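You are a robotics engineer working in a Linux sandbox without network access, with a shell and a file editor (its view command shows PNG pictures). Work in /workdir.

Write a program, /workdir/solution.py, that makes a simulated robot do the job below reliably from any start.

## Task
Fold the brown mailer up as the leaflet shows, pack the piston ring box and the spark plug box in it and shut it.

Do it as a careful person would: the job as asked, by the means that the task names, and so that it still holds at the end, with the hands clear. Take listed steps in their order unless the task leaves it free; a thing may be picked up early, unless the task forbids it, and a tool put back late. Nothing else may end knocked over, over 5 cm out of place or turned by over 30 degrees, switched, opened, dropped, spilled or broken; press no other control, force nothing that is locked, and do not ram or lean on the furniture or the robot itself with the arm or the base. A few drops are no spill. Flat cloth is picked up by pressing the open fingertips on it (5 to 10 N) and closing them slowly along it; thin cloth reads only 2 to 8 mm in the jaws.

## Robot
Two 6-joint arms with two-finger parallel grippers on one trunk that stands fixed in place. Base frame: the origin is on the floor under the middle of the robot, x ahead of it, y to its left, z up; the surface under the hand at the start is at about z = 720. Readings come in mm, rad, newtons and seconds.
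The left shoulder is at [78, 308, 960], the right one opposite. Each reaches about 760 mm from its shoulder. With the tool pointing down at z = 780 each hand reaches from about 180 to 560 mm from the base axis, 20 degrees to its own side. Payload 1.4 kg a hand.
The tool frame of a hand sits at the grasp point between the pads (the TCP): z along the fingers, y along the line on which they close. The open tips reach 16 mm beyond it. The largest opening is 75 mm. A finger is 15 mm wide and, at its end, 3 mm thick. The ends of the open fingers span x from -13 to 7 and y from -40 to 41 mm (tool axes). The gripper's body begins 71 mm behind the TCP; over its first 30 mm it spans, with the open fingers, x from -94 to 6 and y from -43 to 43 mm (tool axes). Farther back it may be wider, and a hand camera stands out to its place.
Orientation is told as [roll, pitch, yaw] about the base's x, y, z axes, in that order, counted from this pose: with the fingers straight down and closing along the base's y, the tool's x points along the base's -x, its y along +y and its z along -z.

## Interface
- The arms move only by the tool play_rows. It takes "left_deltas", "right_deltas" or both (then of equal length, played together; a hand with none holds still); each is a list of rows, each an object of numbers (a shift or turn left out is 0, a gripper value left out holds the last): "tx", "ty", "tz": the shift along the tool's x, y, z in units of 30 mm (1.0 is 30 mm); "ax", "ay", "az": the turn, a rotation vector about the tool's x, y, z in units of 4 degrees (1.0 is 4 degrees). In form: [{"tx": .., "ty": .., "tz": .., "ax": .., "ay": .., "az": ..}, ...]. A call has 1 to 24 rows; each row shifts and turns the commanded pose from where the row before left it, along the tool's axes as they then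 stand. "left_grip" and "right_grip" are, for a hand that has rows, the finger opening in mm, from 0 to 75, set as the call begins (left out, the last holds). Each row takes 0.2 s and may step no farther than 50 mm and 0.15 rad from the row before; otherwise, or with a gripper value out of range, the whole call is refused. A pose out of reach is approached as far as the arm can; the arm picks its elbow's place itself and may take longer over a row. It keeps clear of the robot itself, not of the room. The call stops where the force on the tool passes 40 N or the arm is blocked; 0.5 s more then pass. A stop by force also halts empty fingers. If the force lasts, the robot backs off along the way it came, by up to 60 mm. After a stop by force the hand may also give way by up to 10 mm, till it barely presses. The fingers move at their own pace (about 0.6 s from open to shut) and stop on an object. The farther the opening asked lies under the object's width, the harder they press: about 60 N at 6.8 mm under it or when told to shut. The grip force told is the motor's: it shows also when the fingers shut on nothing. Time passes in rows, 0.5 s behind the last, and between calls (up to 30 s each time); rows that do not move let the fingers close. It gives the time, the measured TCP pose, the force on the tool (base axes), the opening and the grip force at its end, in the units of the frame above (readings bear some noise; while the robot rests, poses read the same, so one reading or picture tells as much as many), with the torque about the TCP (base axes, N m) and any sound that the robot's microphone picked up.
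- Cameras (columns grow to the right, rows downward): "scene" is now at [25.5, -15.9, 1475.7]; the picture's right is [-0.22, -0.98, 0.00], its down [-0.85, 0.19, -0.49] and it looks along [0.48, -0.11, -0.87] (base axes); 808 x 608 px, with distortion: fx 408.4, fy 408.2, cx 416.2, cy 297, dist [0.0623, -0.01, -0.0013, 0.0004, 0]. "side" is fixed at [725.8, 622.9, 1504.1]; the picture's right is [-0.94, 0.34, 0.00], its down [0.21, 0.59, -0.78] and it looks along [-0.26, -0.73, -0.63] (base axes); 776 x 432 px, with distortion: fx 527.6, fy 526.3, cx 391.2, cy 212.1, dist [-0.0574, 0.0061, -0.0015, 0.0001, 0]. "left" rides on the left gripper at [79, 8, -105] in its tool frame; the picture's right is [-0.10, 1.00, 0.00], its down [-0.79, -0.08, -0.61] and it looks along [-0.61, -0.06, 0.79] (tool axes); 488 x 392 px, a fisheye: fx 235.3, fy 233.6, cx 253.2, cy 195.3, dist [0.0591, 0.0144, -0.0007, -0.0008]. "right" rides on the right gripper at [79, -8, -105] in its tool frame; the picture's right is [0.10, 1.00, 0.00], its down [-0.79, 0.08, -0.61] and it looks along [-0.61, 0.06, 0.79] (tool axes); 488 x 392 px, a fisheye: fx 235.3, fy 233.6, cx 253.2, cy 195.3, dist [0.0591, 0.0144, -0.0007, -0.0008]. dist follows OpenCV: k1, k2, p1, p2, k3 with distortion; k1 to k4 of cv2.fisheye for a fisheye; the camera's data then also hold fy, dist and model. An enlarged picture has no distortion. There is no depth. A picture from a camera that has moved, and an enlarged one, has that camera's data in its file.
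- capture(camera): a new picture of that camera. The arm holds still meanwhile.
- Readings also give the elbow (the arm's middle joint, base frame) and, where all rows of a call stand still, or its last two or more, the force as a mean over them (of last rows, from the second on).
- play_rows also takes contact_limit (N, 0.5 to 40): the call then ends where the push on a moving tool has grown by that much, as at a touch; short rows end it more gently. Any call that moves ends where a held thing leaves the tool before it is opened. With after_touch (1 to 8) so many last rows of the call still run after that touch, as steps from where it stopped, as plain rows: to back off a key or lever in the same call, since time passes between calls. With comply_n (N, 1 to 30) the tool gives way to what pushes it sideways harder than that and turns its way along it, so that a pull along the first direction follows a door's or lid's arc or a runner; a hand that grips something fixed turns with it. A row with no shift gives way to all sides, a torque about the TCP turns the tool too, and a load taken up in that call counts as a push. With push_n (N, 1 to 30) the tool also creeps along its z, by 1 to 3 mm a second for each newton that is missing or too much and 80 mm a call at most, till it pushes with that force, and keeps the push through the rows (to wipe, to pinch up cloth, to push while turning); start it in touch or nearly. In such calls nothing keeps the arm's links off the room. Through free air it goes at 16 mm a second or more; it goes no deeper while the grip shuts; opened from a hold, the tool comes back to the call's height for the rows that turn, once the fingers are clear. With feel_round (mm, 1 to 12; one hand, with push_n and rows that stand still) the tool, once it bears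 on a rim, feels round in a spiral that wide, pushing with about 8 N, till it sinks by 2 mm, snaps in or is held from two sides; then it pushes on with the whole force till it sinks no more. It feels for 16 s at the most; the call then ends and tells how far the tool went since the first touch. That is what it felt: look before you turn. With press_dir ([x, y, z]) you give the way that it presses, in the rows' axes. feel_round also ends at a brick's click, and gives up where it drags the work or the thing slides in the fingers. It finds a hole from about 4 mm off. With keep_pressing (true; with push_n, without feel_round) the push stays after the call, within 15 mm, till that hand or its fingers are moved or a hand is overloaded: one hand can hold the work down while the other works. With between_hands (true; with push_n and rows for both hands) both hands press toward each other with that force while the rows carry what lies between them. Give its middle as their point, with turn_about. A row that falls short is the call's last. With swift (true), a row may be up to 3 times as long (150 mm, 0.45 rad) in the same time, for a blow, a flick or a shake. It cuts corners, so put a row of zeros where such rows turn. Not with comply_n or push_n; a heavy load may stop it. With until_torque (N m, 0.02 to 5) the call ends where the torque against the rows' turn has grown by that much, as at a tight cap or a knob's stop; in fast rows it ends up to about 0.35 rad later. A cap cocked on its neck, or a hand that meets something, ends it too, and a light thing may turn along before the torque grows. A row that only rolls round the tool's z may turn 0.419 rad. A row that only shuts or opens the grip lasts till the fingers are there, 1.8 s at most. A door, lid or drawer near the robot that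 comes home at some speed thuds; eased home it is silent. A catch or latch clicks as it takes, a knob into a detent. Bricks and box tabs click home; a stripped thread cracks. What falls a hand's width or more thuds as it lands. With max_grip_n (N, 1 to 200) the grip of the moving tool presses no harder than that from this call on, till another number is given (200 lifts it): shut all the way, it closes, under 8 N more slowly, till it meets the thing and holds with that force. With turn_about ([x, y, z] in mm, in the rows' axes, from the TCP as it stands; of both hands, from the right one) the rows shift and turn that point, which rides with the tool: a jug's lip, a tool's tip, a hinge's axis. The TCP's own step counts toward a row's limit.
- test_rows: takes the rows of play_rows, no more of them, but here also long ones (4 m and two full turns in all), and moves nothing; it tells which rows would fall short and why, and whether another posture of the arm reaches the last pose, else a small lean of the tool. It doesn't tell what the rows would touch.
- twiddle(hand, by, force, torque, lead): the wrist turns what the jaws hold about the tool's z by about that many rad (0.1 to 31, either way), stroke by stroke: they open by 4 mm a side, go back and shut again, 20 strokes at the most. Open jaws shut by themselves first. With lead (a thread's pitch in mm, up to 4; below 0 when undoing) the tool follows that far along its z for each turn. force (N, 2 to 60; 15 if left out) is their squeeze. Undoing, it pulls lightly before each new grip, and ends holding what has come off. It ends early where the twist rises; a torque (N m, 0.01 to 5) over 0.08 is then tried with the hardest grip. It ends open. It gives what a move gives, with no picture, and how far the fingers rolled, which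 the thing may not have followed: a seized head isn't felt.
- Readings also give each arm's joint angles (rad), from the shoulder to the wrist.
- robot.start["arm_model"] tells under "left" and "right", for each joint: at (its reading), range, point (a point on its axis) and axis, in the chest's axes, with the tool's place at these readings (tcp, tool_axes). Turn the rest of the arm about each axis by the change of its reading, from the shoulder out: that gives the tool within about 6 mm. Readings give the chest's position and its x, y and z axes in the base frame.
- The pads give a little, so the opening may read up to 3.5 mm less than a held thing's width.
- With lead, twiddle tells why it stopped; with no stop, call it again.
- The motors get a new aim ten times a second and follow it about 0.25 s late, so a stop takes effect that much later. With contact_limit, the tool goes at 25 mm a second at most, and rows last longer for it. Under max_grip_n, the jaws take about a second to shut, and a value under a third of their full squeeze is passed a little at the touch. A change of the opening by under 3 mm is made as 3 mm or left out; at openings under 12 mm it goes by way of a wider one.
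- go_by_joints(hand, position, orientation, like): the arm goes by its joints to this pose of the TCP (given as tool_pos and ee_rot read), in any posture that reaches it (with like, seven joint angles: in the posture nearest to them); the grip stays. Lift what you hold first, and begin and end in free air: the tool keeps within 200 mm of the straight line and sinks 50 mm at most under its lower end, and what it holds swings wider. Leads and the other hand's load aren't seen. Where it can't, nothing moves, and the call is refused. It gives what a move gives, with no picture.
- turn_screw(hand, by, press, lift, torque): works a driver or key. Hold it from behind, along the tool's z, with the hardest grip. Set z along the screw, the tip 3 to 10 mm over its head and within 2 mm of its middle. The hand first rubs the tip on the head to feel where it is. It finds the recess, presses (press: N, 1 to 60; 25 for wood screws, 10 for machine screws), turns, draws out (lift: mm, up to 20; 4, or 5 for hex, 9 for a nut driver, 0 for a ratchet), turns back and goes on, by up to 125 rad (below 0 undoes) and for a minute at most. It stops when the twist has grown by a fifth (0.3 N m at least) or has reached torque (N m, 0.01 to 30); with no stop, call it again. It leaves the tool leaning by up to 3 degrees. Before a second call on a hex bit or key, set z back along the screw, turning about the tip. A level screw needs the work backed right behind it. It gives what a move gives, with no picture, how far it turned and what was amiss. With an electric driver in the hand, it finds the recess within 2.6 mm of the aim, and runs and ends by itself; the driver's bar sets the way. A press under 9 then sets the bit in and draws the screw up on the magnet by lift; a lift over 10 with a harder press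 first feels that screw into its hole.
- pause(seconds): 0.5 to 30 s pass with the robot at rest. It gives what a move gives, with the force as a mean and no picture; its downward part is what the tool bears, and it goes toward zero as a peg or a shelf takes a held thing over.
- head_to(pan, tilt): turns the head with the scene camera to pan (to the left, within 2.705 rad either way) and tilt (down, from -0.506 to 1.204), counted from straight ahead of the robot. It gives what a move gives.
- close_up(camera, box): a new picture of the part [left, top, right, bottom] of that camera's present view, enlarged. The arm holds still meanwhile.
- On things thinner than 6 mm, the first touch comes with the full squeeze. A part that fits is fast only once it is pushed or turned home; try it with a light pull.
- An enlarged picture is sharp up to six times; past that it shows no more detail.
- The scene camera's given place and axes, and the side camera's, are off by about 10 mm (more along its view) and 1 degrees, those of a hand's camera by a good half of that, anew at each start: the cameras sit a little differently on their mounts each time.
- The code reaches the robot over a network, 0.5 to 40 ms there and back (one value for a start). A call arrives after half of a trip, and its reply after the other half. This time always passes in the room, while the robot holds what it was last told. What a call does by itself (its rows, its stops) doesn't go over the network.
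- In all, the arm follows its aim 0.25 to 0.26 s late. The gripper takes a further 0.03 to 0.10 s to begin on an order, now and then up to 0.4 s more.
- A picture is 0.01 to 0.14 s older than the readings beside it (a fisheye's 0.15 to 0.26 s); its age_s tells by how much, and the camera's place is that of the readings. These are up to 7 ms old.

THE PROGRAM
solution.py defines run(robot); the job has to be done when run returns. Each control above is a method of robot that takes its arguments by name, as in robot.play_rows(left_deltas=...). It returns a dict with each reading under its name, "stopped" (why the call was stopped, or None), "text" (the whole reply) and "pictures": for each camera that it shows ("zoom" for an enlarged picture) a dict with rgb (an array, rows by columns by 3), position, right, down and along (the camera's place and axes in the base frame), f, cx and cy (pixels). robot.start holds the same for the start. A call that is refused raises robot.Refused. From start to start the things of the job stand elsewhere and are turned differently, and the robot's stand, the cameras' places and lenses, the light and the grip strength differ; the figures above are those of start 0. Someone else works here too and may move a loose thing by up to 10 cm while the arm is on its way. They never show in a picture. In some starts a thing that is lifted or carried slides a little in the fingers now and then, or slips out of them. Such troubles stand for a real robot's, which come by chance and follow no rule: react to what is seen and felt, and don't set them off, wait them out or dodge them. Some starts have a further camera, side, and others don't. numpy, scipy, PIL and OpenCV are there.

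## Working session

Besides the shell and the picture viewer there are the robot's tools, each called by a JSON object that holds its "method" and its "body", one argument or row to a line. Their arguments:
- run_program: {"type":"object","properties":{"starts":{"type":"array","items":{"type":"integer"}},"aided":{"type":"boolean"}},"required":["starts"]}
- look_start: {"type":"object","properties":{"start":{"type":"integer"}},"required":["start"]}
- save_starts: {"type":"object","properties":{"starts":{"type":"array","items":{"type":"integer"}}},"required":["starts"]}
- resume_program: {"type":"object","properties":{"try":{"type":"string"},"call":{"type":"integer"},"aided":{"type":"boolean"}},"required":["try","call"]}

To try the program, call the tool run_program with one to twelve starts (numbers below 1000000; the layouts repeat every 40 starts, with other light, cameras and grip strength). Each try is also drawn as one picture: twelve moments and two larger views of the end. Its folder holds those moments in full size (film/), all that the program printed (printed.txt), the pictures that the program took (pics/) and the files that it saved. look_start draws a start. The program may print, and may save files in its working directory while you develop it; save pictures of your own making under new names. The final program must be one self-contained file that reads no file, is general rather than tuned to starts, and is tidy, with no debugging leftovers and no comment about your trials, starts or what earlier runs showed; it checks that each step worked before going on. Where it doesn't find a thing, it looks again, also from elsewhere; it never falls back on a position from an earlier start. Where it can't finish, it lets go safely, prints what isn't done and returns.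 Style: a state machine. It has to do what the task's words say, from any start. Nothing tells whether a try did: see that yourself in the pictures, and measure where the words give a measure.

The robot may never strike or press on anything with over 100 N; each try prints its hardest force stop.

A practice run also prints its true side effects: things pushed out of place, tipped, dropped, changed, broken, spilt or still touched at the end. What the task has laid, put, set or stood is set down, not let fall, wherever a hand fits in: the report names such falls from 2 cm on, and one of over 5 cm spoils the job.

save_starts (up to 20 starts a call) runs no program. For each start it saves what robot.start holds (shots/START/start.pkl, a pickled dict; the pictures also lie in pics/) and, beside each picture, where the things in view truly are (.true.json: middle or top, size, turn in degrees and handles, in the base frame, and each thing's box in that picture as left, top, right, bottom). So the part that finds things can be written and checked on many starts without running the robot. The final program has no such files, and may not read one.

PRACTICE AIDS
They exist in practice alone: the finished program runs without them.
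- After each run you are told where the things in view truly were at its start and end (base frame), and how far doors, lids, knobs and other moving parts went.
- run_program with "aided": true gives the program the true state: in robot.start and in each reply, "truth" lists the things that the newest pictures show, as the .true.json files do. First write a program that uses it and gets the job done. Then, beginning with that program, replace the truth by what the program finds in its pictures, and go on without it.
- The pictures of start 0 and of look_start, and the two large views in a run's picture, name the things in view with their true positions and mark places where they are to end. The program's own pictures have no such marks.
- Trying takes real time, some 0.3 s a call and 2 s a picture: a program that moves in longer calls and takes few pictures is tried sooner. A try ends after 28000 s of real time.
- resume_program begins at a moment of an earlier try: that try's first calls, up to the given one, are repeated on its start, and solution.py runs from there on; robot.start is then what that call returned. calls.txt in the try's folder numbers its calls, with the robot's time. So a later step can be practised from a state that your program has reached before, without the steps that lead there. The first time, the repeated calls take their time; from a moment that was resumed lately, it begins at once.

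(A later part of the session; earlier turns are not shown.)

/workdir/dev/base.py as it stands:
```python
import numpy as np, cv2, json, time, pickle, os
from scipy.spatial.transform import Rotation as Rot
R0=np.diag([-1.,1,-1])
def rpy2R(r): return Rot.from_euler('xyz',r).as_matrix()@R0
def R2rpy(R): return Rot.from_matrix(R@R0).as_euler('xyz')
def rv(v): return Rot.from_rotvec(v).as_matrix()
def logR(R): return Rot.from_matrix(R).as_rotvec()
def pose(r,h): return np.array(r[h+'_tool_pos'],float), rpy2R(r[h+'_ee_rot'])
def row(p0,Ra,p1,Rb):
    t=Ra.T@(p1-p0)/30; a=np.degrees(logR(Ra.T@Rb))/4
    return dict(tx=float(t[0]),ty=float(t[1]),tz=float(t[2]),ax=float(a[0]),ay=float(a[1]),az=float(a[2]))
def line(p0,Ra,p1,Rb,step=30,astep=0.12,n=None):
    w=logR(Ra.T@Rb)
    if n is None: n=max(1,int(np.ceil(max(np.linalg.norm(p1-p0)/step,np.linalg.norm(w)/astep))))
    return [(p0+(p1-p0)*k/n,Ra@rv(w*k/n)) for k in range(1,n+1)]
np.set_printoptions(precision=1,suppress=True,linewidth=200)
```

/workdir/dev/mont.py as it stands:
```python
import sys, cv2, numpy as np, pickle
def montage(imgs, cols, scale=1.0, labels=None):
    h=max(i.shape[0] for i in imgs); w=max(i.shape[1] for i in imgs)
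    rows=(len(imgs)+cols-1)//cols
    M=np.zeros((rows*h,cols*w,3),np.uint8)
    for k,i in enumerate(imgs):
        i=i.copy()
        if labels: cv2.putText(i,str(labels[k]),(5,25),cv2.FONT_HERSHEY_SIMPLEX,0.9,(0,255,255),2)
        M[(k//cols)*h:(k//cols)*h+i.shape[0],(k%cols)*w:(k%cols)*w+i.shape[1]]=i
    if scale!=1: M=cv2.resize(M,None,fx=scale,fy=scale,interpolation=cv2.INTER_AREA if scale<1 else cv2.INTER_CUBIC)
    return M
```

{"method": "run_program", "body": {
  "starts": [2]
}}

```text
start 2: the program ran to its end; ended at 46 s after 53 calls; force stops 0; side effects: none; picture: runs/005_start2/film.png
truly, at the start (base frame, mm): brown mailer middle [426.0, -179.0, 721.0], turned -89.0 degrees; piston ring box middle [416.0, 168.0, 728.0], turned -63.0 degrees; brown mailer inside top [430.0, -179.0, 723.0], turned -89.0 degrees; spark plug box middle [618.0, 41.0, 730.0], turned -83.0 degrees; brown mailer front wall middle [347.0, -180.0, 721.0], turned to 0.0 degrees (shut 90.0, open 0.0); brown mailer left front ear middle [346.0, -75.0, 721.0], turned to -0.0 degrees (shut 90.0, open 0.0); brown mailer right front ear middle [349.0, -284.0, 721.0], turned to -0.0 degrees (shut 90.0, open 0.0); brown mailer left outer wall middle [425.0, -63.0, 721.0], turned to -0.0 degrees (shut 90.0, open 0.0); brown mailer left wall top middle [424.0, -30.0, 721.0], turned to -0.0 degrees (shut 90.0, open 0.0); brown mailer right outer wall middle [428.0, -294.0, 721.0], turned to -0.0 degrees (shut 90.0, open 0.0); brown mailer left inner wall middle [424.0, 2.0, 721.0], turned to -0.0 degrees (shut 90.0, open 0.0); brown mailer right wall top middle [428.0, -327.0, 721.0], turned to -0.0 degrees (shut 90.0, open 0.0); brown mailer back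 wall middle [506.0, -177.0, 721.0], turned to -0.0 degrees (shut 90.0, open 0.0); brown mailer left back ear middle [503.0, -73.0, 721.0], turned to 0.0 degrees (shut 90.0, open 0.0); brown mailer right inner wall middle [429.0, -359.0, 721.0], turned to -0.0 degrees (shut 90.0, open 0.0); brown mailer right back ear middle [506.0, -282.0, 721.0], turned to 0.0 degrees (shut 90.0, open 0.0)
truly, at the end (base frame, mm): brown mailer middle [426.0, -179.0, 722.0], turned -89.0 degrees; piston ring box middle [416.0, 168.0, 728.0], turned -63.0 degrees; brown mailer inside top [430.0, -179.0, 723.0], turned -89.0 degrees; spark plug box middle [618.0, 41.0, 730.0], turned -83.0 degrees; brown mailer left inner wall middle [424.0, 2.0, 722.0], turned to 0.0 degrees (shut 90.0, open 0.0); brown mailer left wall top middle [424.0, -30.0, 722.0], turned to -0.0 degrees (shut 90.0, open 0.0); brown mailer left outer wall middle [425.0, -63.0, 722.0], turned to 0.0 degrees (shut 90.0, open 0.0); brown mailer left back ear middle [503.0, -73.0, 722.0], turned to -0.0 degrees (shut 90.0, open 0.0); brown mailer left front ear middle [346.0, -75.0, 722.0], turned to -0.0 degrees (shut 90.0, open 0.0); brown mailer left lid wing middle [583.0, -80.0, 722.0], turned to -0.0 degrees (shut 90.0, open 0.0); brown mailer back wall middle [506.0, -177.0, 722.0], turned to 0.0 degrees (shut 90.0, open 0.0); brown mailer front wall middle [347.0, -180.0, 722.0], turned to -0.0 degrees (shut 90.0, open 0.0); brown mailer lid middle [585.0, -176.0, 722.0], turned to -0.0 degrees (shut 90.0, open 0.0); brown mailer tuck flap middle [659.0, -175.0, 722.0], turned to 0.0 degrees (shut 90.0, open 0.0); brown mailer right back ear middle [506.0, -282.0, 722.0], turned to 0.0 degrees (shut 90.0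, open 0.0); brown mailer right outer wall middle [428.0, -294.0, 722.0], turned to -0.0 degrees (shut 90.0, open 0.0)
truly, parts that move: brown mailer front wall turns from 90 (shut) to 0 (open) degrees: 0 at the start, 0 to 0 on the way, -0 at the end; brown mailer left front ear turns from 90 (shut) to 0 (open) degrees: -0 at the start, -0 to -0 on the way, -0 at the end; brown mailer right front ear turns from 90 (shut) to 0 (open) degrees: -0 at the start, -0 to -0 on the way, -0 at the end; brown mailer left outer wall turns from 90 (shut) to 0 (open) degrees: -0 at the start, -0 to -0 on the way, 0 at the end; brown mailer left wall top turns from 90 (shut) to 0 (open) degrees: -0 at the start, -0 to -0 on the way, -0 at the end; brown mailer right outer wall turns from 90 (shut) to 0 (open) degrees: -0 at the start, -0 to -0 on the way, -0 at the end; brown mailer left inner wall turns from 90 (shut) to 0 (open) degrees: -0 at the start, -0 to -0 on the way, 0 at the end; brown mailer right wall top turns from 90 (shut) to 0 (open) degrees: -0 at the start, -0 to -0 on the way, -0 at the end
.0] 0.0 None
 23.9 [436.6  24.9 740.9] err [-3.4 -5.1 18.9] [ 0.4  0.1 -0. ] F [-2.7, -1.9, 4.7] 0.0 None
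 24.6 [436.4  25.2 741. ] err [-3.6 -4.8 22. ] [ 0.4  0.1 -0. ] F [-0.5, -0.9, 5.9] 0.0 None
 25.3 [436.2  25.1 740.4] err [-3.8 -4.9 24.4] [ 0.4  0.1 -0. ] F [-2.3, -2.2, 7.1] 0.0 None
 26.0 [436.2  25.1 740.3] err [-3.8 -4.9 27.3] [ 0.4  0.2 -0. ] F [-2.5, -2.7, 6.7] 0.0 None
 26.7 [436.2  25.1 740.4] err [-3.8 -4.9 27.4] [ 0.4  0.2 -0. ] F [-2.9, -3.1, 7.0] 0.0 None
 27.4 [436.2  25.1 740.4] err [-3.8 -4.9 27.4] [ 0.4  0.2 -0. ] F [-2.7, -3.1, 8.0] 0.0 None
 28.1 [436.2  25.1 740.8] err [-3.8 -4.9 20.8] [ 0.4  0.1 -0. ] F [-3.3, -2.9, 5.5] 0.0 None
 28.8 [436.4  25.  741.1] err [-3.6 -5.  16.1] [ 0.4  0.1 -0. ] F [-1.5, -2.2, 3.5] 0.0 None
 29.5 [436.4  25.1 741.5] err [-3.6 -4.9 11.5] [ 0.4  0.1 -0. ] F [2.0, 0.9, 3.1] 0.0 None
 30.2 [436.7  24.3 741.7] err [-3.3 -5.7  6.7] [ 0.4  0.1 -0.1] F [-1.4, -0.5, 2.9] 0.0 None
 30.9 [436.4  25.1 743.3] err [-3.6 -4.9  3.3] [ 0.4  0.1 -0. ] F [-3.4, -3.8, 1.0] 0.0 None
 31.6 [437.   25.  745.9] err [-3.  -5.   0.9] [ 0.5 -0.  -0. ] F [-0.1, 0.5, 0.2] 0.0 None
 32.3 [435.8  24.6 750.9] err [-4.2 -5.4  0.9] [ 0.3  0.3 -0. ] F [-2.5, -2.6, 1.0] 0.0 None
clock: 32.3
left_tool_pos: [356.7, 485.6, 933.3]
left_ee_rot: [0.014, -0.005, 0.003]
left_ft_force: [-0.7, 0.5, 0.0]
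left_wrist_torque: [-0.03, -0.03, -0.01]
left_finger_gap: 74.9
left_grip_force: 0.0
left_joint angles: [-0.496, 0.447, 0.0, 1.459, 1.223, 1.581, -0.492]
left_elbow: [177.9, 364.0, 1198.2]
right_tool_pos: [435.8, 24.6, 750.9]
right_ee_rot: [0.005, 0.005, 0.0]
right_ft_force: [-2.5, -2.6, 1.0]
right_wrist_torque: [0.02, 0.0, 0.01]
right_finger_gap: 0.0
right_grip_force: 43.9
right_joint angles: [0.656, 1.384, 0.0, 0.497, 1.26, 1.564, 0.656]
right_elbow: [280.9, -129.0, 1009.0]
right joints allow a turn about the tool's z of: [1.396, -0.175]
chest position: [-0.0, -0.0, 959.8]
chest axes: [[1.0, 0.0, 0.0], [0.0, 1.0, 0.0], [0.0, 0.0, 1.0]]
head pan, tilt: [0.185, 1.112]
 33.4 [432.8  20.9 803.7] err [ -7.2  -9.1 -46.3] [-0.2  0.8  0. ] F [0.1, -0.8, -0.7] 0.0 None
 36.5 [ 445.2   23.8 1005. ] err [ -4.8  -6.2 -45. ] [-0.4  0.9 -0.2] F [1.7, 0.9, -1.4] 0.0 None
 38.9 [ 445.7   23.5 1005.8] err [ -4.3  -6.5 -44.2] [-0.3  0.5  0.1] F [0.9, 0.3, 0.1] 74.9 None
 43.2 [ 444.7   24.2 1013.7] err [ -5.3  -5.8 -36.3] [-0.  -0.6 -0.1] F [0.1, 0.1, 0.9] 0.0 None
 45.4 [ 444.7   24.1 1013.6] err [ -5.3  -5.9 -36.4] [-0.  -0.6 -0.1] F [-0.1, 1.0, 0.8] 74.9 None
```

```bash
cd /workdir; head -32 runs/005_start2/printed.txt; ls runs/005_start2 runs/005_start2/pics; python3 -c "
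import sys,glob; sys.path.insert(0,'dev')
from mont import *
imgs=[cv2.imread(f) for f in sorted(glob.glob('runs/005_start2/pics/*zoom.png'))]
imgs=[(255*(i/255.)**0.55).astype(np.uint8) for i in imgs]
cv2.imwrite('view/a.png',montage(imgs[:4],2,1))
"
```

```text
/workdir/runs/005_start2 ['.link', 'solution.py', 'printed.txt', 'pics']
 2.2 [ 398.3 -101.9  852.1] err [-1.7 -1.9  2.1] [-0.   0.2  0.1] F [-2.3, -1.1, -1.3] 74.9 None
 2.9 [ 398.3 -101.9  852.1] err [-1.7 -1.9  2.1] [-0.   0.2  0.1] F [-1.9, -0.8, -0.4] 74.9 None
 4.8 [ 301.8 -249.9  898.3] err [ 1.8  0.1 -1.7] [-0.3 -0.2 -0.1] F [1.2, 0.2, 0.5] 74.9 None
 6.7 [ 398.8 -101.4  851.7] err [-1.2 -1.4  1.7] [ 0.2 -0.4  0.2] F [-3.2, -1.5, -0.8] 74.9 None
 7.4 [ 399.2 -101.2  852.2] err [-0.8 -1.2  2.2] [ 0.3 -0.4  0.2] F [-0.8, -1.4, -0.3] 74.9 None
 9.3 [ 303.6 -249.4  899.4] err [ 3.6  0.6 -0.6] [-0.3 -0.2 -0.1] F [1.8, 0.2, -0.6] 74.9 None
 11.2 [ 399.2 -101.9  852.6] err [-0.8 -1.9  2.6] [ 0.2 -0.3  0.1] F [-2.8, -1.3, -0.3] 74.9 None
 11.9 [ 399.5 -101.7  852.6] err [-0.5 -1.7  2.6] [ 0.3 -0.4  0.2] F [-1.9, -1.6, -0.4] 74.9 None
 13.8 [ 302.5 -248.   897.8] err [ 2.5  2.  -2.2] [-0.3 -0.1 -0.1] F [1.5, 0.6, -0.3] 74.9 None
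 16.5 [436.3  23.7 804.8] err [-3.7 -6.3  4.8] [ 0.5 -0.1  0. ] F [-2.1, -0.9, 0.8] 0.0 None
 17.4 [434.9  23.4 761.8] err [-5.1 -6.6  1.8] [ 0.3  0.3 -0. ] F [0.0, 0.4, -0.1] 0.0 None
 18.1 [436.9  25.1 758. ] err [-3.1 -4.9  8. ] [ 0.6 -0.1  0. ] F [-2.8, -2.3, 0.0] 0.0 None
 18.8 [437.7  26.  752.1] err [-2.3 -4.   7.1] [ 0.7 -0.3  0. ] F [1.0, 0.5, 0.1] 0.0 None
 19.5 [438.1  26.7 748.3] err [-1.9 -3.3  8.3] [ 0.8 -0.4  0. ] F [2.3, 2.0, 0.5] 0.0 None
 20.2 [437.2  25.4 744.2] err [-2.8 -4.6  7.2] [ 0.5 -0.1  0. ] F [-1.7, -1.0, 0.4] 0.0 None
 21.1 [436.5  25.2 741.8] err [-3.5 -4.8  7.8] [ 0.5 -0.  -0. ] F [4.1, 2.6, 2.2] 0.0 None
 21.8 [436.3  25.3 741.6] err [-3.7 -4.7 10.6] [ 0.4 -0.  -0. ] F [3.8, 2.4, 2.8] 0.0 None
 22.5 [436.6  24.8 741.3] err [-3.4 -5.2 13.3] [ 0.4  0.1 -0. ] F [-1.0, -0.7, 3.2] 0.0 None
 23.2 [436.3  25.1 741.1] err [-3.7 -4.9 16.1] [ 0.4  0.2 -0. ] F [-2.6, -3.0, 4.0] 0.0 None
 23.9 [436.6  24.9 740.9] err [-3.4 -5.1 18.9] [ 0.4  0.1 -0. ] F [-2.7, -1.9, 4.7] 0.0 None
 24.6 [436.4  25.2 741. ] err [-3.6 -4.8 22. ] [ 0.4  0.1 -0. ] F [-0.5, -0.9, 5.9] 0.0 None
 25.3 [436.2  25.1 740.4] err [-3.8 -4.9 24.4] [ 0.4  0.1 -0. ] F [-2.3, -2.2, 7.1] 0.0 None
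 26.0 [436.2  25.1 740.3] err [-3.8 -4.9 27.3] [ 0.4  0.2 -0. ] F [-2.5, -2.7, 6.7] 0.0 None
 26.7 [436.2  25.1 740.4] err [-3.8 -4.9 27.4] [ 0.4  0.2 -0. ] F [-2.9, -3.1, 7.0] 0.0 None
 27.4 [436.2  25.1 740.4] err [-3.8 -4.9 27.4] [ 0.4  0.2 -0. ] F [-2.7, -3.1, 8.0] 0.0 None
 28.1 [436.2  25.1 740.8] err [-3.8 -4.9 20.8] [ 0.4  0.1 -0. ] F [-3.3, -2.9, 5.5] 0.0 None
 28.8 [436.4  25.  741.1] err [-3.6 -5.  16.1] [ 0.4  0.1 -0. ] F [-1.5, -2.2, 3.5] 0.0 None
 29.5 [436.4  25.1 741.5] err [-3.6 -4.9 11.5] [ 0.4  0.1 -0. ] F [2.0, 0.9, 3.1] 0.0 None
 30.2 [436.7  24.3 741.7] err [-3.3 -5.7  6.7] [ 0.4  0.1 -0.1] F [-1.4, -0.5, 2.9] 0.0 None
 30.9 [436.4  25.1 743.3] err [-3.6 -4.9  3.3] [ 0.4  0.1 -0. ] F [-3.4, -3.8, 1.0] 0.0 None
 31.6 [437.   25.  745.9] err [-3.  -5.   0.9] [ 0.5 -0.  -0. ] F [-0.1, 0.5, 0.2] 0.0 None
runs/005_start2:
calls.txt
film
film.png
pics
printed.txt
solution.py

runs/005_start2/pics:
000_left.json
000_left.png
000_right.json
000_right.png
000_scene.json
000_scene.png
000_side.json
000_side.png
042_scene.json
042_scene.png
043_zoom.json
043_zoom.png
044_right.json
044_right.png
047_scene.json
047_scene.png
048_zoom.json
048_zoom.png
049_right.json
049_right.png
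052_scene.json
052_scene.png
053_zoom.json
053_zoom.png
054_right.json
054_right.png
057_scene.json
057_scene.png
058_zoom.json
058_zoom.png
059_right.json
059_right.png
```

View /workdir/view/a.png

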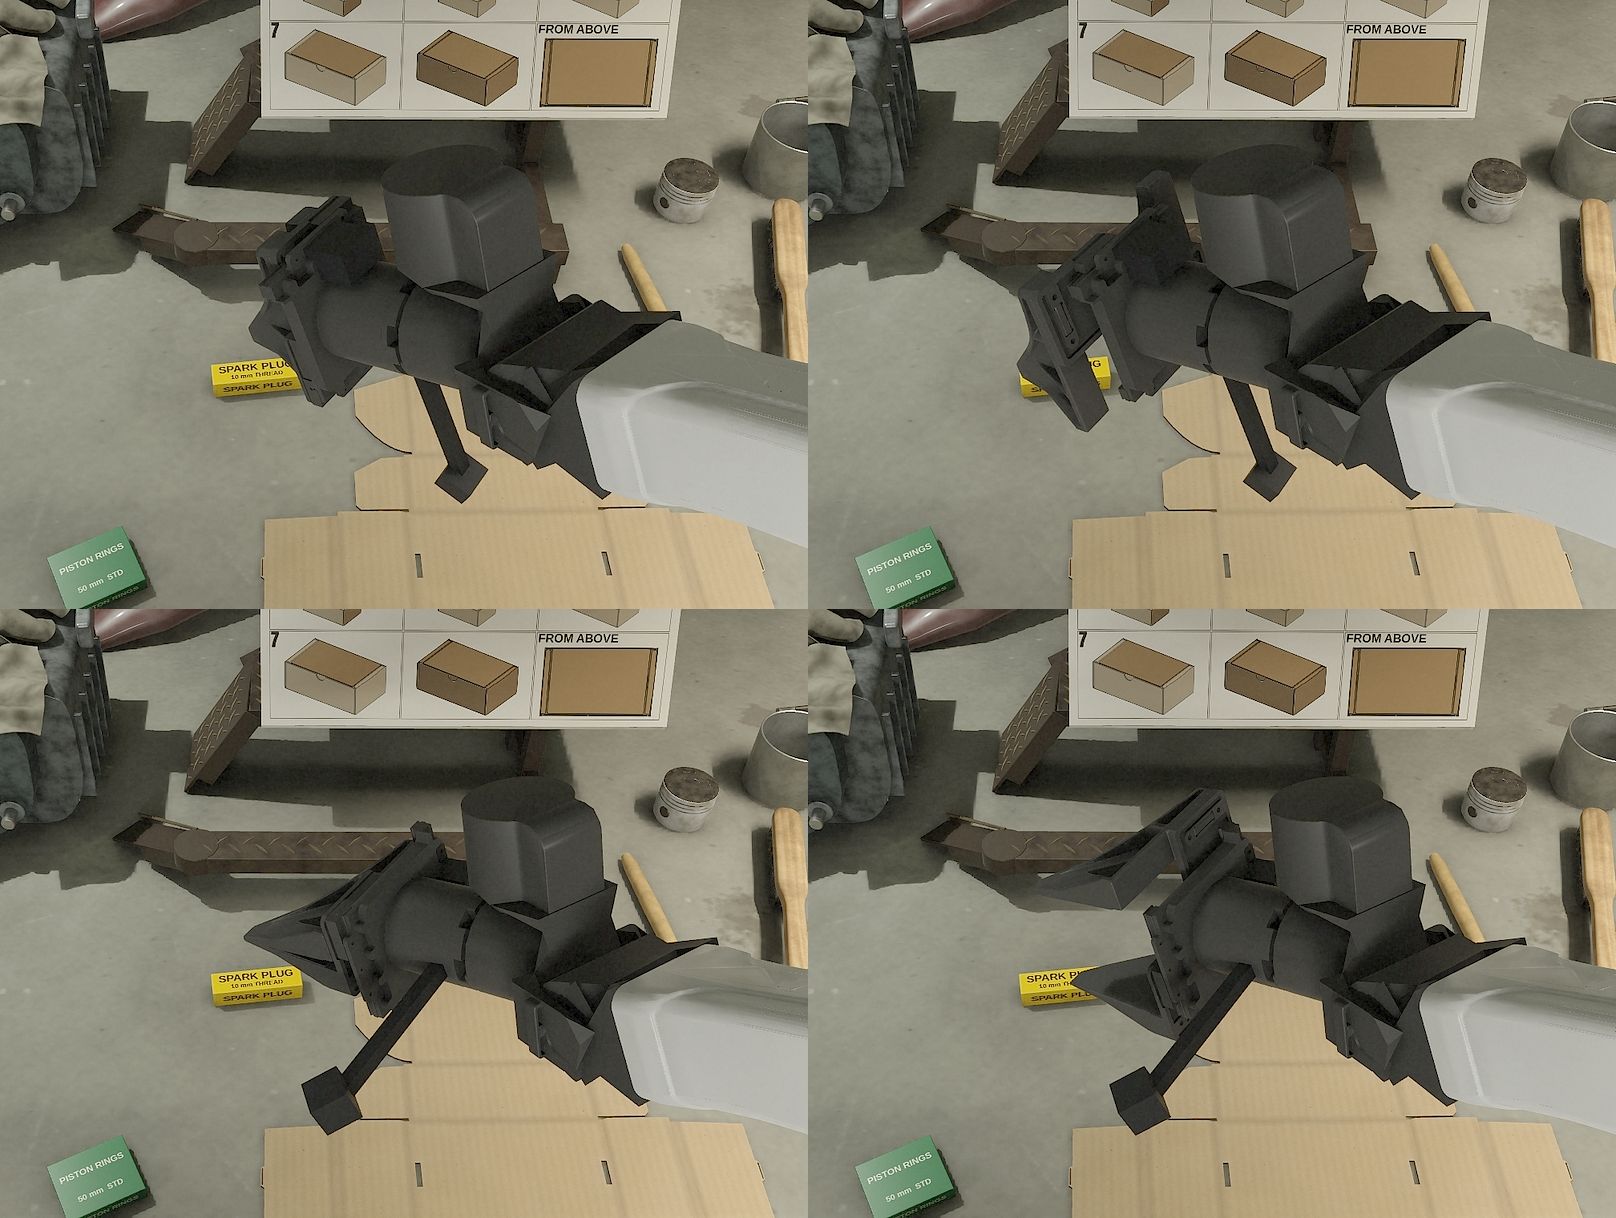

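```bash
cd /workdir; cat > dev/kin.py <<'EOF'
from base import *
class Kin:
    def __init__(s,start,h):
        m=start['arm_model'][h]; idx=[0,1,3,4,5,6]
        s.q0=np.array(m['at'])[idx]; s.rng=np.array(m['range'])[idx]
        c=np.array(start['chest position']); c=np.array([0,0,960.])
        s.pt=np.array(m['point'])[idx]+c; s.ax=np.array(m['axis'])[idx]; s.ax/=np.linalg.norm(s.ax,axis=1)[:,None]
        s.p0=np.array(m['tcp'])+c; s.R0=Rot.from_matrix(np.array(m['tool_axes']).T).as_matrix()
    def fk(s,q,full=False):
        R=np.eye(3); t=np.zeros(3); P=[];A=[]
        for i in range(6):
            P.append(R@s.pt[i]+t); A.append(R@s.ax[i])
            Ri=rv(s.ax[i]*(q[i]-s.q0[i])); t=R@(s.pt[i]-Ri@s.pt[i])+t; R=R@Ri
        if full: return R@s.p0+t,R@s.R0,np.array(P),np.array(A)
        return R@s.p0+t,R@s.R0
def joints(r,h): return np.array(r[h+'_joint angles'])[[0,1,3,4,5,6]]
EOF
python3 -c "
import sys; sys.path.insert(0,'dev')
from kin import *
np.set_printoptions(precision=3)
for s in (0,2,5):
  d=pickle.load(open(f'shots/{s}/start.pkl','rb'))
  for h in ('left','right'):
    k=Kin(d,h)
    p,R,P,A=k.fk(np.array([0,0,np.pi/2,0,np.pi/2,0]),True)
    print(h,d['chest position'],p,R.round(3).tolist());print(np.c_[P,A])
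k=Kin(pickle.load(open(f'shots/2/start.pkl','rb')),'right')
p,R=k.fk(np.array([0.656, 1.384, 0.497, 1.26, 1.564, 0.656]));print(p,R2rpy(R))
"

```

```text
left [-0.2, 0.1, 960.2] [ 565.235  300.031 1239.988] [[0.0, -0.0, 1.0], [0.0, 1.0, 0.0], [-1.0, 0.0, 0.0]]
[[  60.     300.     919.1      0.       0.      -1.   ]
 [  80.038  299.95   960.      -0.       1.       0.   ]
 [  79.957  299.958 1223.99    -0.       1.      -0.   ]
 [ 324.979  300.038 1283.939   -0.       1.      -0.   ]
 [ 398.939  300.048 1323.429   -0.      -0.       1.   ]
 [ 434.287  300.05  1283.966   -1.      -0.      -0.   ]]
right [-0.2, 0.1, 960.2] [ 565.216 -300.027 1240.075] [[0.0, -0.0, 1.0], [-0.0, 1.0, 0.0], [-1.0, -0.0, 0.0]]
[[  60.    -300.     919.1      0.       0.       1.   ]
 [  80.024 -300.016  960.       0.       1.       0.   ]
 [  79.963 -299.991 1223.996    0.       1.      -0.   ]
 [ 324.963 -299.956 1283.983    0.       1.      -0.   ]
 [ 398.943 -299.947 1323.501    0.      -0.      -1.   ]
 [ 434.266 -300.042 1284.034    1.       0.       0.   ]]
left [-0.0, -0.0, 959.8] [ 565.332  300.011 1239.913] [[-0.0, 0.0, 1.0], [0.0, 1.0, -0.0], [-1.0, 0.0, -0.0]]
[[  60.     300.     919.1      0.       0.      -1.   ]
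 [  80.     299.989  960.       0.       1.       0.   ]
 [  79.997  299.985 1223.994    0.       1.       0.   ]
 [ 325.03   299.993 1283.975    0.       1.       0.   ]
 [ 399.062  299.961 1323.399    0.       0.       1.   ]
 [ 434.338  299.92  1283.963   -1.       0.       0.   ]]
right [-0.0, -0.0, 959.8] [ 565.37  -299.975 1240.089] [[0.0, 0.0, 1.0], [0.0, 1.0, -0.0], [-1.0, 0.0, 0.0]]
[[  60.    -300.     919.1      0.       0.       1.   ]
 [  79.99  -300.012  960.      -0.       1.       0.   ]
 [  79.967 -299.994 1223.996   -0.       1.      -0.   ]
 [ 325.018 -299.984 1284.059   -0.       1.      -0.   ]
 [ 399.084 -300.006 1323.506    0.       0.      -1.   ]
 [ 434.32  -299.957 1284.048    1.      -0.       0.   ]]
left [-0.1, 0.1, 960.0] [ 565.29   299.986 1239.94 ] [[-0.0, 0.0, 1.0], [-0.0, 1.0, -0.0], [-1.0, -0.0, -0.0]]
[[  60.     300.     919.1      0.       0.      -1.   ]
 [  80.035  299.957  960.       0.       1.       0.   ]
 [  80.028  300.014 1223.945    0.       1.       0.   ]
 [ 325.016  299.925 1283.98     0.       1.       0.   ]
 [ 399.053  300.004 1323.454    0.       0.       1.   ]
 [ 434.324  299.932 1283.994   -1.       0.       0.   ]]
right [-0.1, 0.1, 960.0] [ 565.276 -299.997 1240.072] [[0.0, -0.0, 1.0], [-0.0, 1.0, 0.0], [-1.0, -0.0, 0.0]]
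[[  60.    -300.     919.1      0.       0.       1.   ]
 [  79.961 -299.937  960.      -0.       1.       0.   ]
 [  79.971 -299.927 1224.015   -0.       1.      -0.   ]
 [ 324.969 -299.926 1284.057   -0.       1.      -0.   ]
 [ 398.966 -299.931 1323.55     0.       0.      -1.   ]
 [ 434.27  -299.979 1284.068    1.       0.       0.   ]]
[436.277  24.931 751.257] [0.006 0.004 0.   ]
```

```bash
cd /workdir
cat >> dev/base.py <<'EOF'
SIDE={'left':1,'right':-1}
LO=np.array([-2.583,-1.536,0.26,-1.536,0.035,-2.059]); HI=np.array([3.019,2.059,3.054,1.536,3.107,2.059])
UPPER,FORE,FORE_A=264.,np.hypot(245,60),np.arctan2(60,245)
def Rz(a): c,s=np.cos(a),np.sin(a); return np.array([[c,-s,0],[s,c,0],[0,0,1.]])
def Ry(a): c,s=np.cos(a),np.sin(a); return np.array([[c,0,s],[0,1.,0],[-s,0,c]])
def Rx(a): c,s=np.cos(a),np.sin(a); return np.array([[1.,0,0],[0,c,-s],[0,s,c]])
RT=np.array([[0,0,1.],[0,1,0],[-1,0,0]])
def fk(h,q,full=False):
    g=-SIDE[h]; A=Rz(g*q[0]); b=np.array([60,300.*SIDE[h],960])
    sh=b+A@[20,0,0]; B=A@Ry(q[1]); el=sh+B@[0,0,264]; C=B@Ry(q[2]-np.pi/2); j4=el+C@[245,0,60]
    D=C@Ry(q[3]); w=j4+D@[74,0,0]; E=D@Rz(-g*(q[4]-np.pi/2)); F=E@Rx(g*q[5]); p=w+F@[166.3,0,-44]
    if full: return p,F@RT,np.array([b,sh,el,j4,w,w]),np.array([[0,0,g],A[:,1],A[:,1],A[:,1],-g*D[:,2],g*E[:,0]])
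    return p,F@RT
def ik(h,p,R):
    g=-SIDE[h]; F=R@RT.T; w=p-F@[166.3,0,-44]-np.array([60,300.*SIDE[h],960])
    a=np.arctan2(w[1],w[0]); A=Rz(a); x=A.T@F[:,0]
    lat=np.arcsin(np.clip(x[1],-1,1)); pitch=np.arctan2(-x[2],x[0])
    D=A@Ry(pitch); j=A.T@(w-D@[74,0,0])-[20,0,0]; d=np.hypot(j[0],j[2])
    c=(d*d-UPPER**2-FORE**2)/(2*UPPER*FORE); bend=np.arccos(np.clip(c,-1,1))
    q2=np.arctan2(j[0],j[2])-np.arctan2(FORE*np.sin(bend),UPPER+FORE*np.cos(bend)); q3=bend+FORE_A
    M=(D@Rz(lat)).T@F
    q=np.array([g*a,q2,q3,pitch-(q2+q3-np.pi/2),np.pi/2-g*lat,g*np.arctan2(M[2,1],M[1,1])])
    return q, min((q-LO).min(),(HI-q).min(),(UPPER+FORE-6-d)/100)
def joints(r,h): return np.array(r[h+'_joint angles'])[[0,1,3,4,5,6]]
def project(cam,P):
    X=(np.atleast_2d(P)-cam['position'])@np.array([cam['right'],cam['down'],cam['along']]).T
    x=X[:,:2]/X[:,2:]; f=np.array([cam['f'],cam.get('fy',cam['f'])]); k=cam.get('dist')
    if k is not None:
        if cam['model']=='fisheye':
            r=np.hypot(X[:,0],X[:,1])+1e-9; t=np.arctan2(r,X[:,2]); x=X[:,:2]*(t*(1+k[0]*t**2+k[1]*t**4+k[2]*t**6+k[3]*t**8)/r)[:,None]
        else:
            r2=(x**2).sum(1); a,b=x[:,0],x[:,1]; m=1+k[0]*r2+k[1]*r2**2+k[4]*r2**3
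            x=np.c_[a*m+2*k[2]*a*b+k[3]*(r2+2*a*a),b*m+k[2]*(r2+2*b*b)+2*k[3]*a*b]
    return x*f+[cam['cx'],cam['cy']]
def loadpic(path):
    c=json.load(open(path+'.json')); c={k:(np.array(v) if isinstance(v,list) else v) for k,v in c.items()}
    c['rgb']=cv2.imread(path+'.png')[...,::-1].copy(); return c
EOF
python3 -c "
import sys; sys.path.insert(0,'dev')
from base import *
np.set_printoptions(precision=3)
for s in (0,2,5):
  d=pickle.load(open(f'shots/{s}/start.pkl','rb'))
  for h in ('left','right'):
    q=joints(d,h); p,R=pose(d,h); print(fk(h,q)[0]-p, logR(fk(h,q)[1]@R.T), ik(h,p,R)[0]-q)
q=np.array([.3,.5,1.2,.4,1.,.7])
for h in SIDE: print(ik(h,*fk(h,q)))
"
cat > solution.py <<'EOF'
import sys,os
sys.path.insert(0,'/workdir/dev')
from base import *
def run(robot):
    r=robot.start
    cmd={h:pose(r,h) for h in ('left','right')}
    def show(r,h,tag=''):
        p,R=pose(r,h)
        print(tag,r['clock'],p,'err',p-cmd[h][0],np.degrees(logR(R@cmd[h][1].T)),'F',r[h+'_ft_force'],r[h+'_finger_gap'],r['stopped'])
    def go(h,p,R=None,step=30,**kw):
        if R is None: R=cmd[h][1]
        P=line(*cmd[h],np.array(p,float),R,step)
        m=min(ik(h,*q)[1] for q in P)
        if m<0: print('unreach',m,ik(h,*P[-1]))
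        for i in range(0,len(P),24):
            rows=[]
            for q in P[i:i+24]:
                rows.append(row(*cmd[h],*q)); cmd[h]=q
            r=robot.play_rows(**{h+'_deltas':rows},**kw)
        show(r,h); return r
    def zoom(name,cam,P,half):
        u=project(cam,P)[0]
        return robot.close_up(camera=name,box=[int(u[0]-half*1.33),int(u[1]-half),int(u[0]+half*1.33),int(u[1]+half)])
    h='right'
    go(h,[250,-520,950])
    robot.head_to(pan=-0.38,tilt=1.0)
    cam=robot.capture(camera='scene')['pictures']['scene']
    zoom('scene',cam,[490,-178,721],115)
    for x in (400,580):
        for y in (-80,-280): zoom('scene',cam,[x,y,721],58)
    # hand side-on to the head camera
    robot.head_to(pan=0,tilt=0.8)
    cam=robot.capture(camera='scene')['pictures']['scene']
    p=np.array([330,20,1180.]); v=p-cam['position']; v/=np.linalg.norm(v)
    z=np.array([0,1.,0]); z-=v*(z@v); z/=np.linalg.norm(z)
    Ra=np.c_[v,np.cross(z,v),z]
    go(h,[350,-250,1050],rpy2R([0,-0.9,0.6]))
    for a in (0,np.pi/2):
        for g in (0,75):
            R=Ra@Rz(a)
            r=go(h,p,R,right_grip=g)
            zoom('scene',cam,p-z*45,105)
            zoom('scene',cam,p-z*0,50)
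EOF
```

```text
[0.316 0.093 0.031] [ 0.001  0.    -0.002] [-0.001 -0.001  0.001  0.    -0.001  0.001]
[ 0.356  0.272 -0.287] [-0.001 -0.001 -0.   ] [-0.001 -0.001  0.     0.002 -0.001 -0.001]
[-0.048  0.486  0.378] [ 0.001 -0.001  0.001] [ 0.001  0.001  0.     0.    -0.     0.   ]
[-0.204  0.016  0.034] [-0.001  0.001  0.   ] [-0.001 -0.001  0.001 -0.001 -0.001 -0.001]
[-0.069 -0.216  0.048] [-0.001  0.001  0.001] [ 0.    -0.     0.001 -0.001  0.001 -0.001]
[ 0.159 -0.011  0.008] [ 0.    -0.001  0.   ] [ 0.     0.    -0.     0.001  0.     0.   ]
(array([0.3, 0.5, 1.2, 0.4, 1. , 0.7]), np.float64(0.5228516672901026))
(array([0.3, 0.5, 1.2, 0.4, 1. , 0.7]), np.float64(0.5228516672901026))
```

{"method": "run_program", "body": {
  "starts": [2]
}}

```text
start 2: the program ran to its end; ended at 18 s after 23 calls; force stops 0; side effects: none; picture: runs/006_start2/film.png
truly, at the start (base frame, mm): brown mailer middle [426.0, -179.0, 721.0], turned -89.0 degrees; piston ring box middle [416.0, 168.0, 728.0], turned -63.0 degrees; brown mailer inside top [430.0, -179.0, 723.0], turned -89.0 degrees; spark plug box middle [618.0, 41.0, 730.0], turned -83.0 degrees; brown mailer front wall middle [347.0, -180.0, 721.0], turned to 0.0 degrees (shut 90.0, open 0.0); brown mailer left front ear middle [346.0, -75.0, 721.0], turned to -0.0 degrees (shut 90.0, open 0.0); brown mailer right front ear middle [349.0, -284.0, 721.0], turned to -0.0 degrees (shut 90.0, open 0.0); brown mailer left outer wall middle [425.0, -63.0, 721.0], turned to -0.0 degrees (shut 90.0, open 0.0); brown mailer left wall top middle [424.0, -30.0, 721.0], turned to -0.0 degrees (shut 90.0, open 0.0); brown mailer right outer wall middle [428.0, -294.0, 721.0], turned to -0.0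 degrees (shut 90.0, open 0.0); brown mailer left inner wall middle [424.0, 2.0, 721.0], turned to -0.0 degrees (shut 90.0, open 0.0); brown mailer right wall top middle [428.0, -327.0, 721.0], turned to -0.0 degrees (shut 90.0, open 0.0); brown mailer back wall middle [506.0, -177.0, 721.0], turned to -0.0 degrees (shut 90.0, open 0.0); brown mailer left back ear middle [503.0, -73.0, 721.0], turned to 0.0 degrees (shut 90.0, open 0.0); brown mailer right inner wall middle [429.0, -359.0, 721.0], turned to -0.0 degrees (shut 90.0, open 0.0); brown mailer right back ear middle [506.0, -282.0, 721.0], turned to 0.0 degrees (shut 90.0, open 0.0)
truly, at the end (base frame, mm): brown mailer middle [426.0, -179.0, 721.0], turned -89.0 degrees; piston ring box middle [416.0, 168.0, 728.0], turned -63.0 degrees; brown mailer inside top [430.0, -179.0, 723.0], turned -89.0 degrees; spark plug box middle [618.0, 41.0, 730.0], turned -83.0 degrees
truly, parts that move: brown mailer front wall turns from 90 (shut) to 0 (open) degrees: 0 at the start, 0 to 0 on the way, 0 at the end; brown mailer left front ear turns from 90 (shut) to 0 (open) degrees: -0 at the start, -0 to -0 on the way, -0 at the end; brown mailer right front ear turns from 90 (shut) to 0 (open) degrees: -0 at the start, -0 to -0 on the way, -0 at the end; brown mailer left outer wall turns from 90 (shut) to 0 (open) degrees: -0 at the start, -0 to -0 on the way, -0 at the end; brown mailer left wall top turns from 90 (shut) to 0 (open) degrees: -0 at the start, -0 to -0 on the way, -0 at the end; brown mailer right outer wall turns from 90 (shut) to 0 (open) degrees: -0 at the start, -0 to -0 on the way, -0 at the end; brown mailer left inner wall turns from 90 (shut) to 0 (open) degrees: -0 at the start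, -0 to -0 on the way, -0 at the end; brown mailer right wall top turns from 90 (shut) to 0 (open) degrees: -0 at the start, -0 to -0 on the way, -0 at the end
 3.2 [ 247.8 -516.6  949.8] err [-2.2  3.4 -0.2] [-0.2  0.5 -0.1] F [-1.8, 2.5, -2.4] 74.9 None
 8.7 [ 351.8 -250.5 1050.4] err [ 1.8 -0.5  0.4] [-0.1  0.5 -0.1] F [-0.4, -0.5, 0.6] 74.9 None
 11.8 [ 330.9   18.2 1176.5] err [ 0.9 -1.8 -3.5] [-0.3  1.  -0.4] F [-1.0, -0.4, -1.5] 0.0 None
 13.0 [ 331.4   18.5 1178.5] err [ 1.4 -1.5 -1.5] [-0.1  0.2 -0.3] F [-1.1, -0.9, -0.4] 74.9 None
 16.3 [ 328.7   20.5 1178.4] err [-1.3  0.5 -1.6] [-0.4  0.1 -0. ] F [-1.4, -0.3, -1.0] 0.0 None
 17.5 [ 329.2   20.8 1179.7] err [-0.8  0.8 -0.3] [0.  0.2 0. ] F [-0.9, -0.7, -0.7] 74.9 None
```

```bash
cd /workdir; ls runs/006_start2/pics | grep png | tr '\n' ' '; python3 -c "
import sys,glob; sys.path.insert(0,'dev')
from mont import *
F=sorted(glob.glob('runs/006_start2/pics/*zoom.png'))
imgs=[cv2.imread(f) for f in F[5:]]
imgs=[(255*(i/255.)**0.6).astype(np.uint8) for i in imgs]
cv2.imwrite('view/a.png',montage(imgs[0::2],2,1))
cv2.imwrite('view/b.png',montage(imgs[1::2],2,1))
"
```

```text
000_left.png 000_right.png 000_scene.png 000_side.png 003_scene.png 004_zoom.png 005_zoom.png 006_zoom.png 007_zoom.png 008_zoom.png 010_scene.png 014_zoom.png 015_zoom.png 017_zoom.png 018_zoom.png 020_zoom.png 021_zoom.png 024_zoom.png 025_zoom.png 
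```

View /workdir/view/a.png

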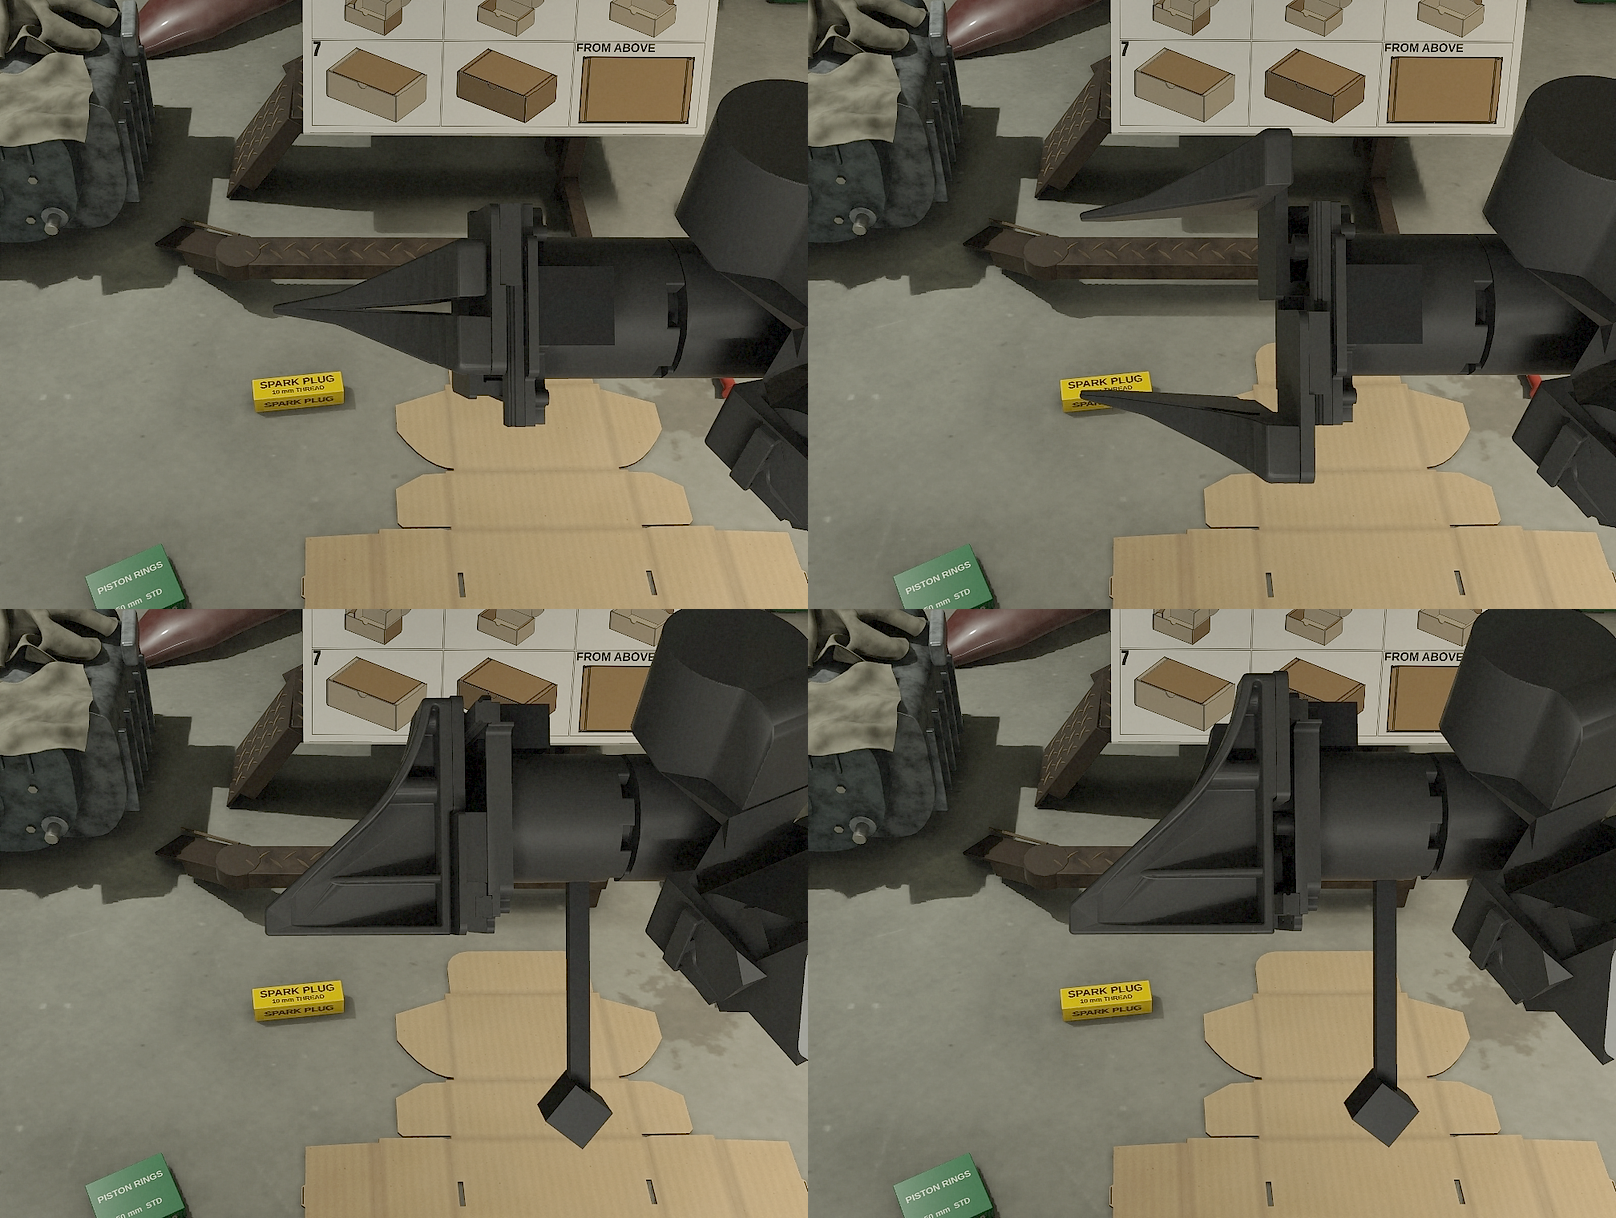

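```bash
cd /workdir; cat > dev/rect.py <<'EOF'
from base import *
def rectify(cam,o,ex,ey,xr,yr,s):
    xs=np.arange(xr[0],xr[1],1/s); ys=np.arange(yr[1],yr[0],-1/s)
    X,Y=np.meshgrid(xs,ys); P=o+X[...,None]*ex+Y[...,None]*ey
    u=project(cam,P.reshape(-1,3)).reshape(*X.shape,2).astype(np.float32)
    return cv2.remap(cam['rgb'],u[...,0],u[...,1],cv2.INTER_CUBIC)
def grid(im,xr,yr,s,d=10):
    im=im.copy(); ov=im.copy()
    for x in range(int(np.ceil(xr[0]/d))*d,int(xr[1]),d):
        u=int(round((x-xr[0])*s)); cv2.line(ov,(u,0),(u,im.shape[0]),(0,255,255),1); cv2.putText(im,str(x),(u+2,12),0,0.38,(255,255,255),1)
    for y in range(int(np.ceil(yr[0]/d))*d,int(yr[1]),d):
        v=int(round((yr[1]-y)*s)); cv2.line(ov,(0,v),(im.shape[1],v),(0,255,255),1); cv2.putText(im,str(y),(2,v-2),0,0.38,(255,255,255),1)
    return cv2.addWeighted(im,0.75,ov,0.25,0)
EOF
python3 -c "
import sys,glob; sys.path.insert(0,'dev')
from rect import *
from mont import *
cam=loadpic('runs/006_start2/pics/010_scene')
p=np.array([330,20,1180.]); v=p-cam['position']; v/=np.linalg.norm(v)
z=np.array([0,1.,0]); z-=v*(z@v); z/=np.linalg.norm(z)
Ra=np.c_[v,np.cross(z,v),z]
out=[]
for f,R,pp,ax in (('014',Ra,[330.9,18.2,1176.5],1),('017',Ra,[331.4,18.5,1178.5],1),('020',Ra@Rz(np.pi/2),[328.7,20.5,1178.4],0)):
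    c=loadpic(f'runs/006_start2/pics/{f}_zoom'); c['rgb']=(255*(c['rgb']/255.)**0.6).astype(np.uint8)
    xr,yr=((-200,30),(-85,85)) if ax==1 else ((-200,30),(-105,100))
    out.append(grid(rectify(c,np.array(pp),R[:,2],R[:,ax],xr,yr,3.5)[...,::-1],xr,yr,3.5))
c=loadpic(f'runs/006_start2/pics/018_zoom');c['rgb']=(255*(c['rgb']/255.)**0.6).astype(np.uint8)
xr,yr=(-50,30),(-60,-10)
out.append(grid(rectify(c,np.array([331.4,18.5,1178.5]),Ra[:,2],Ra[:,1],xr,yr,10)[...,::-1],xr,yr,10,5))
cv2.imwrite('view/a.png',montage(out,2,1))
"
```

```text
(no output)
```

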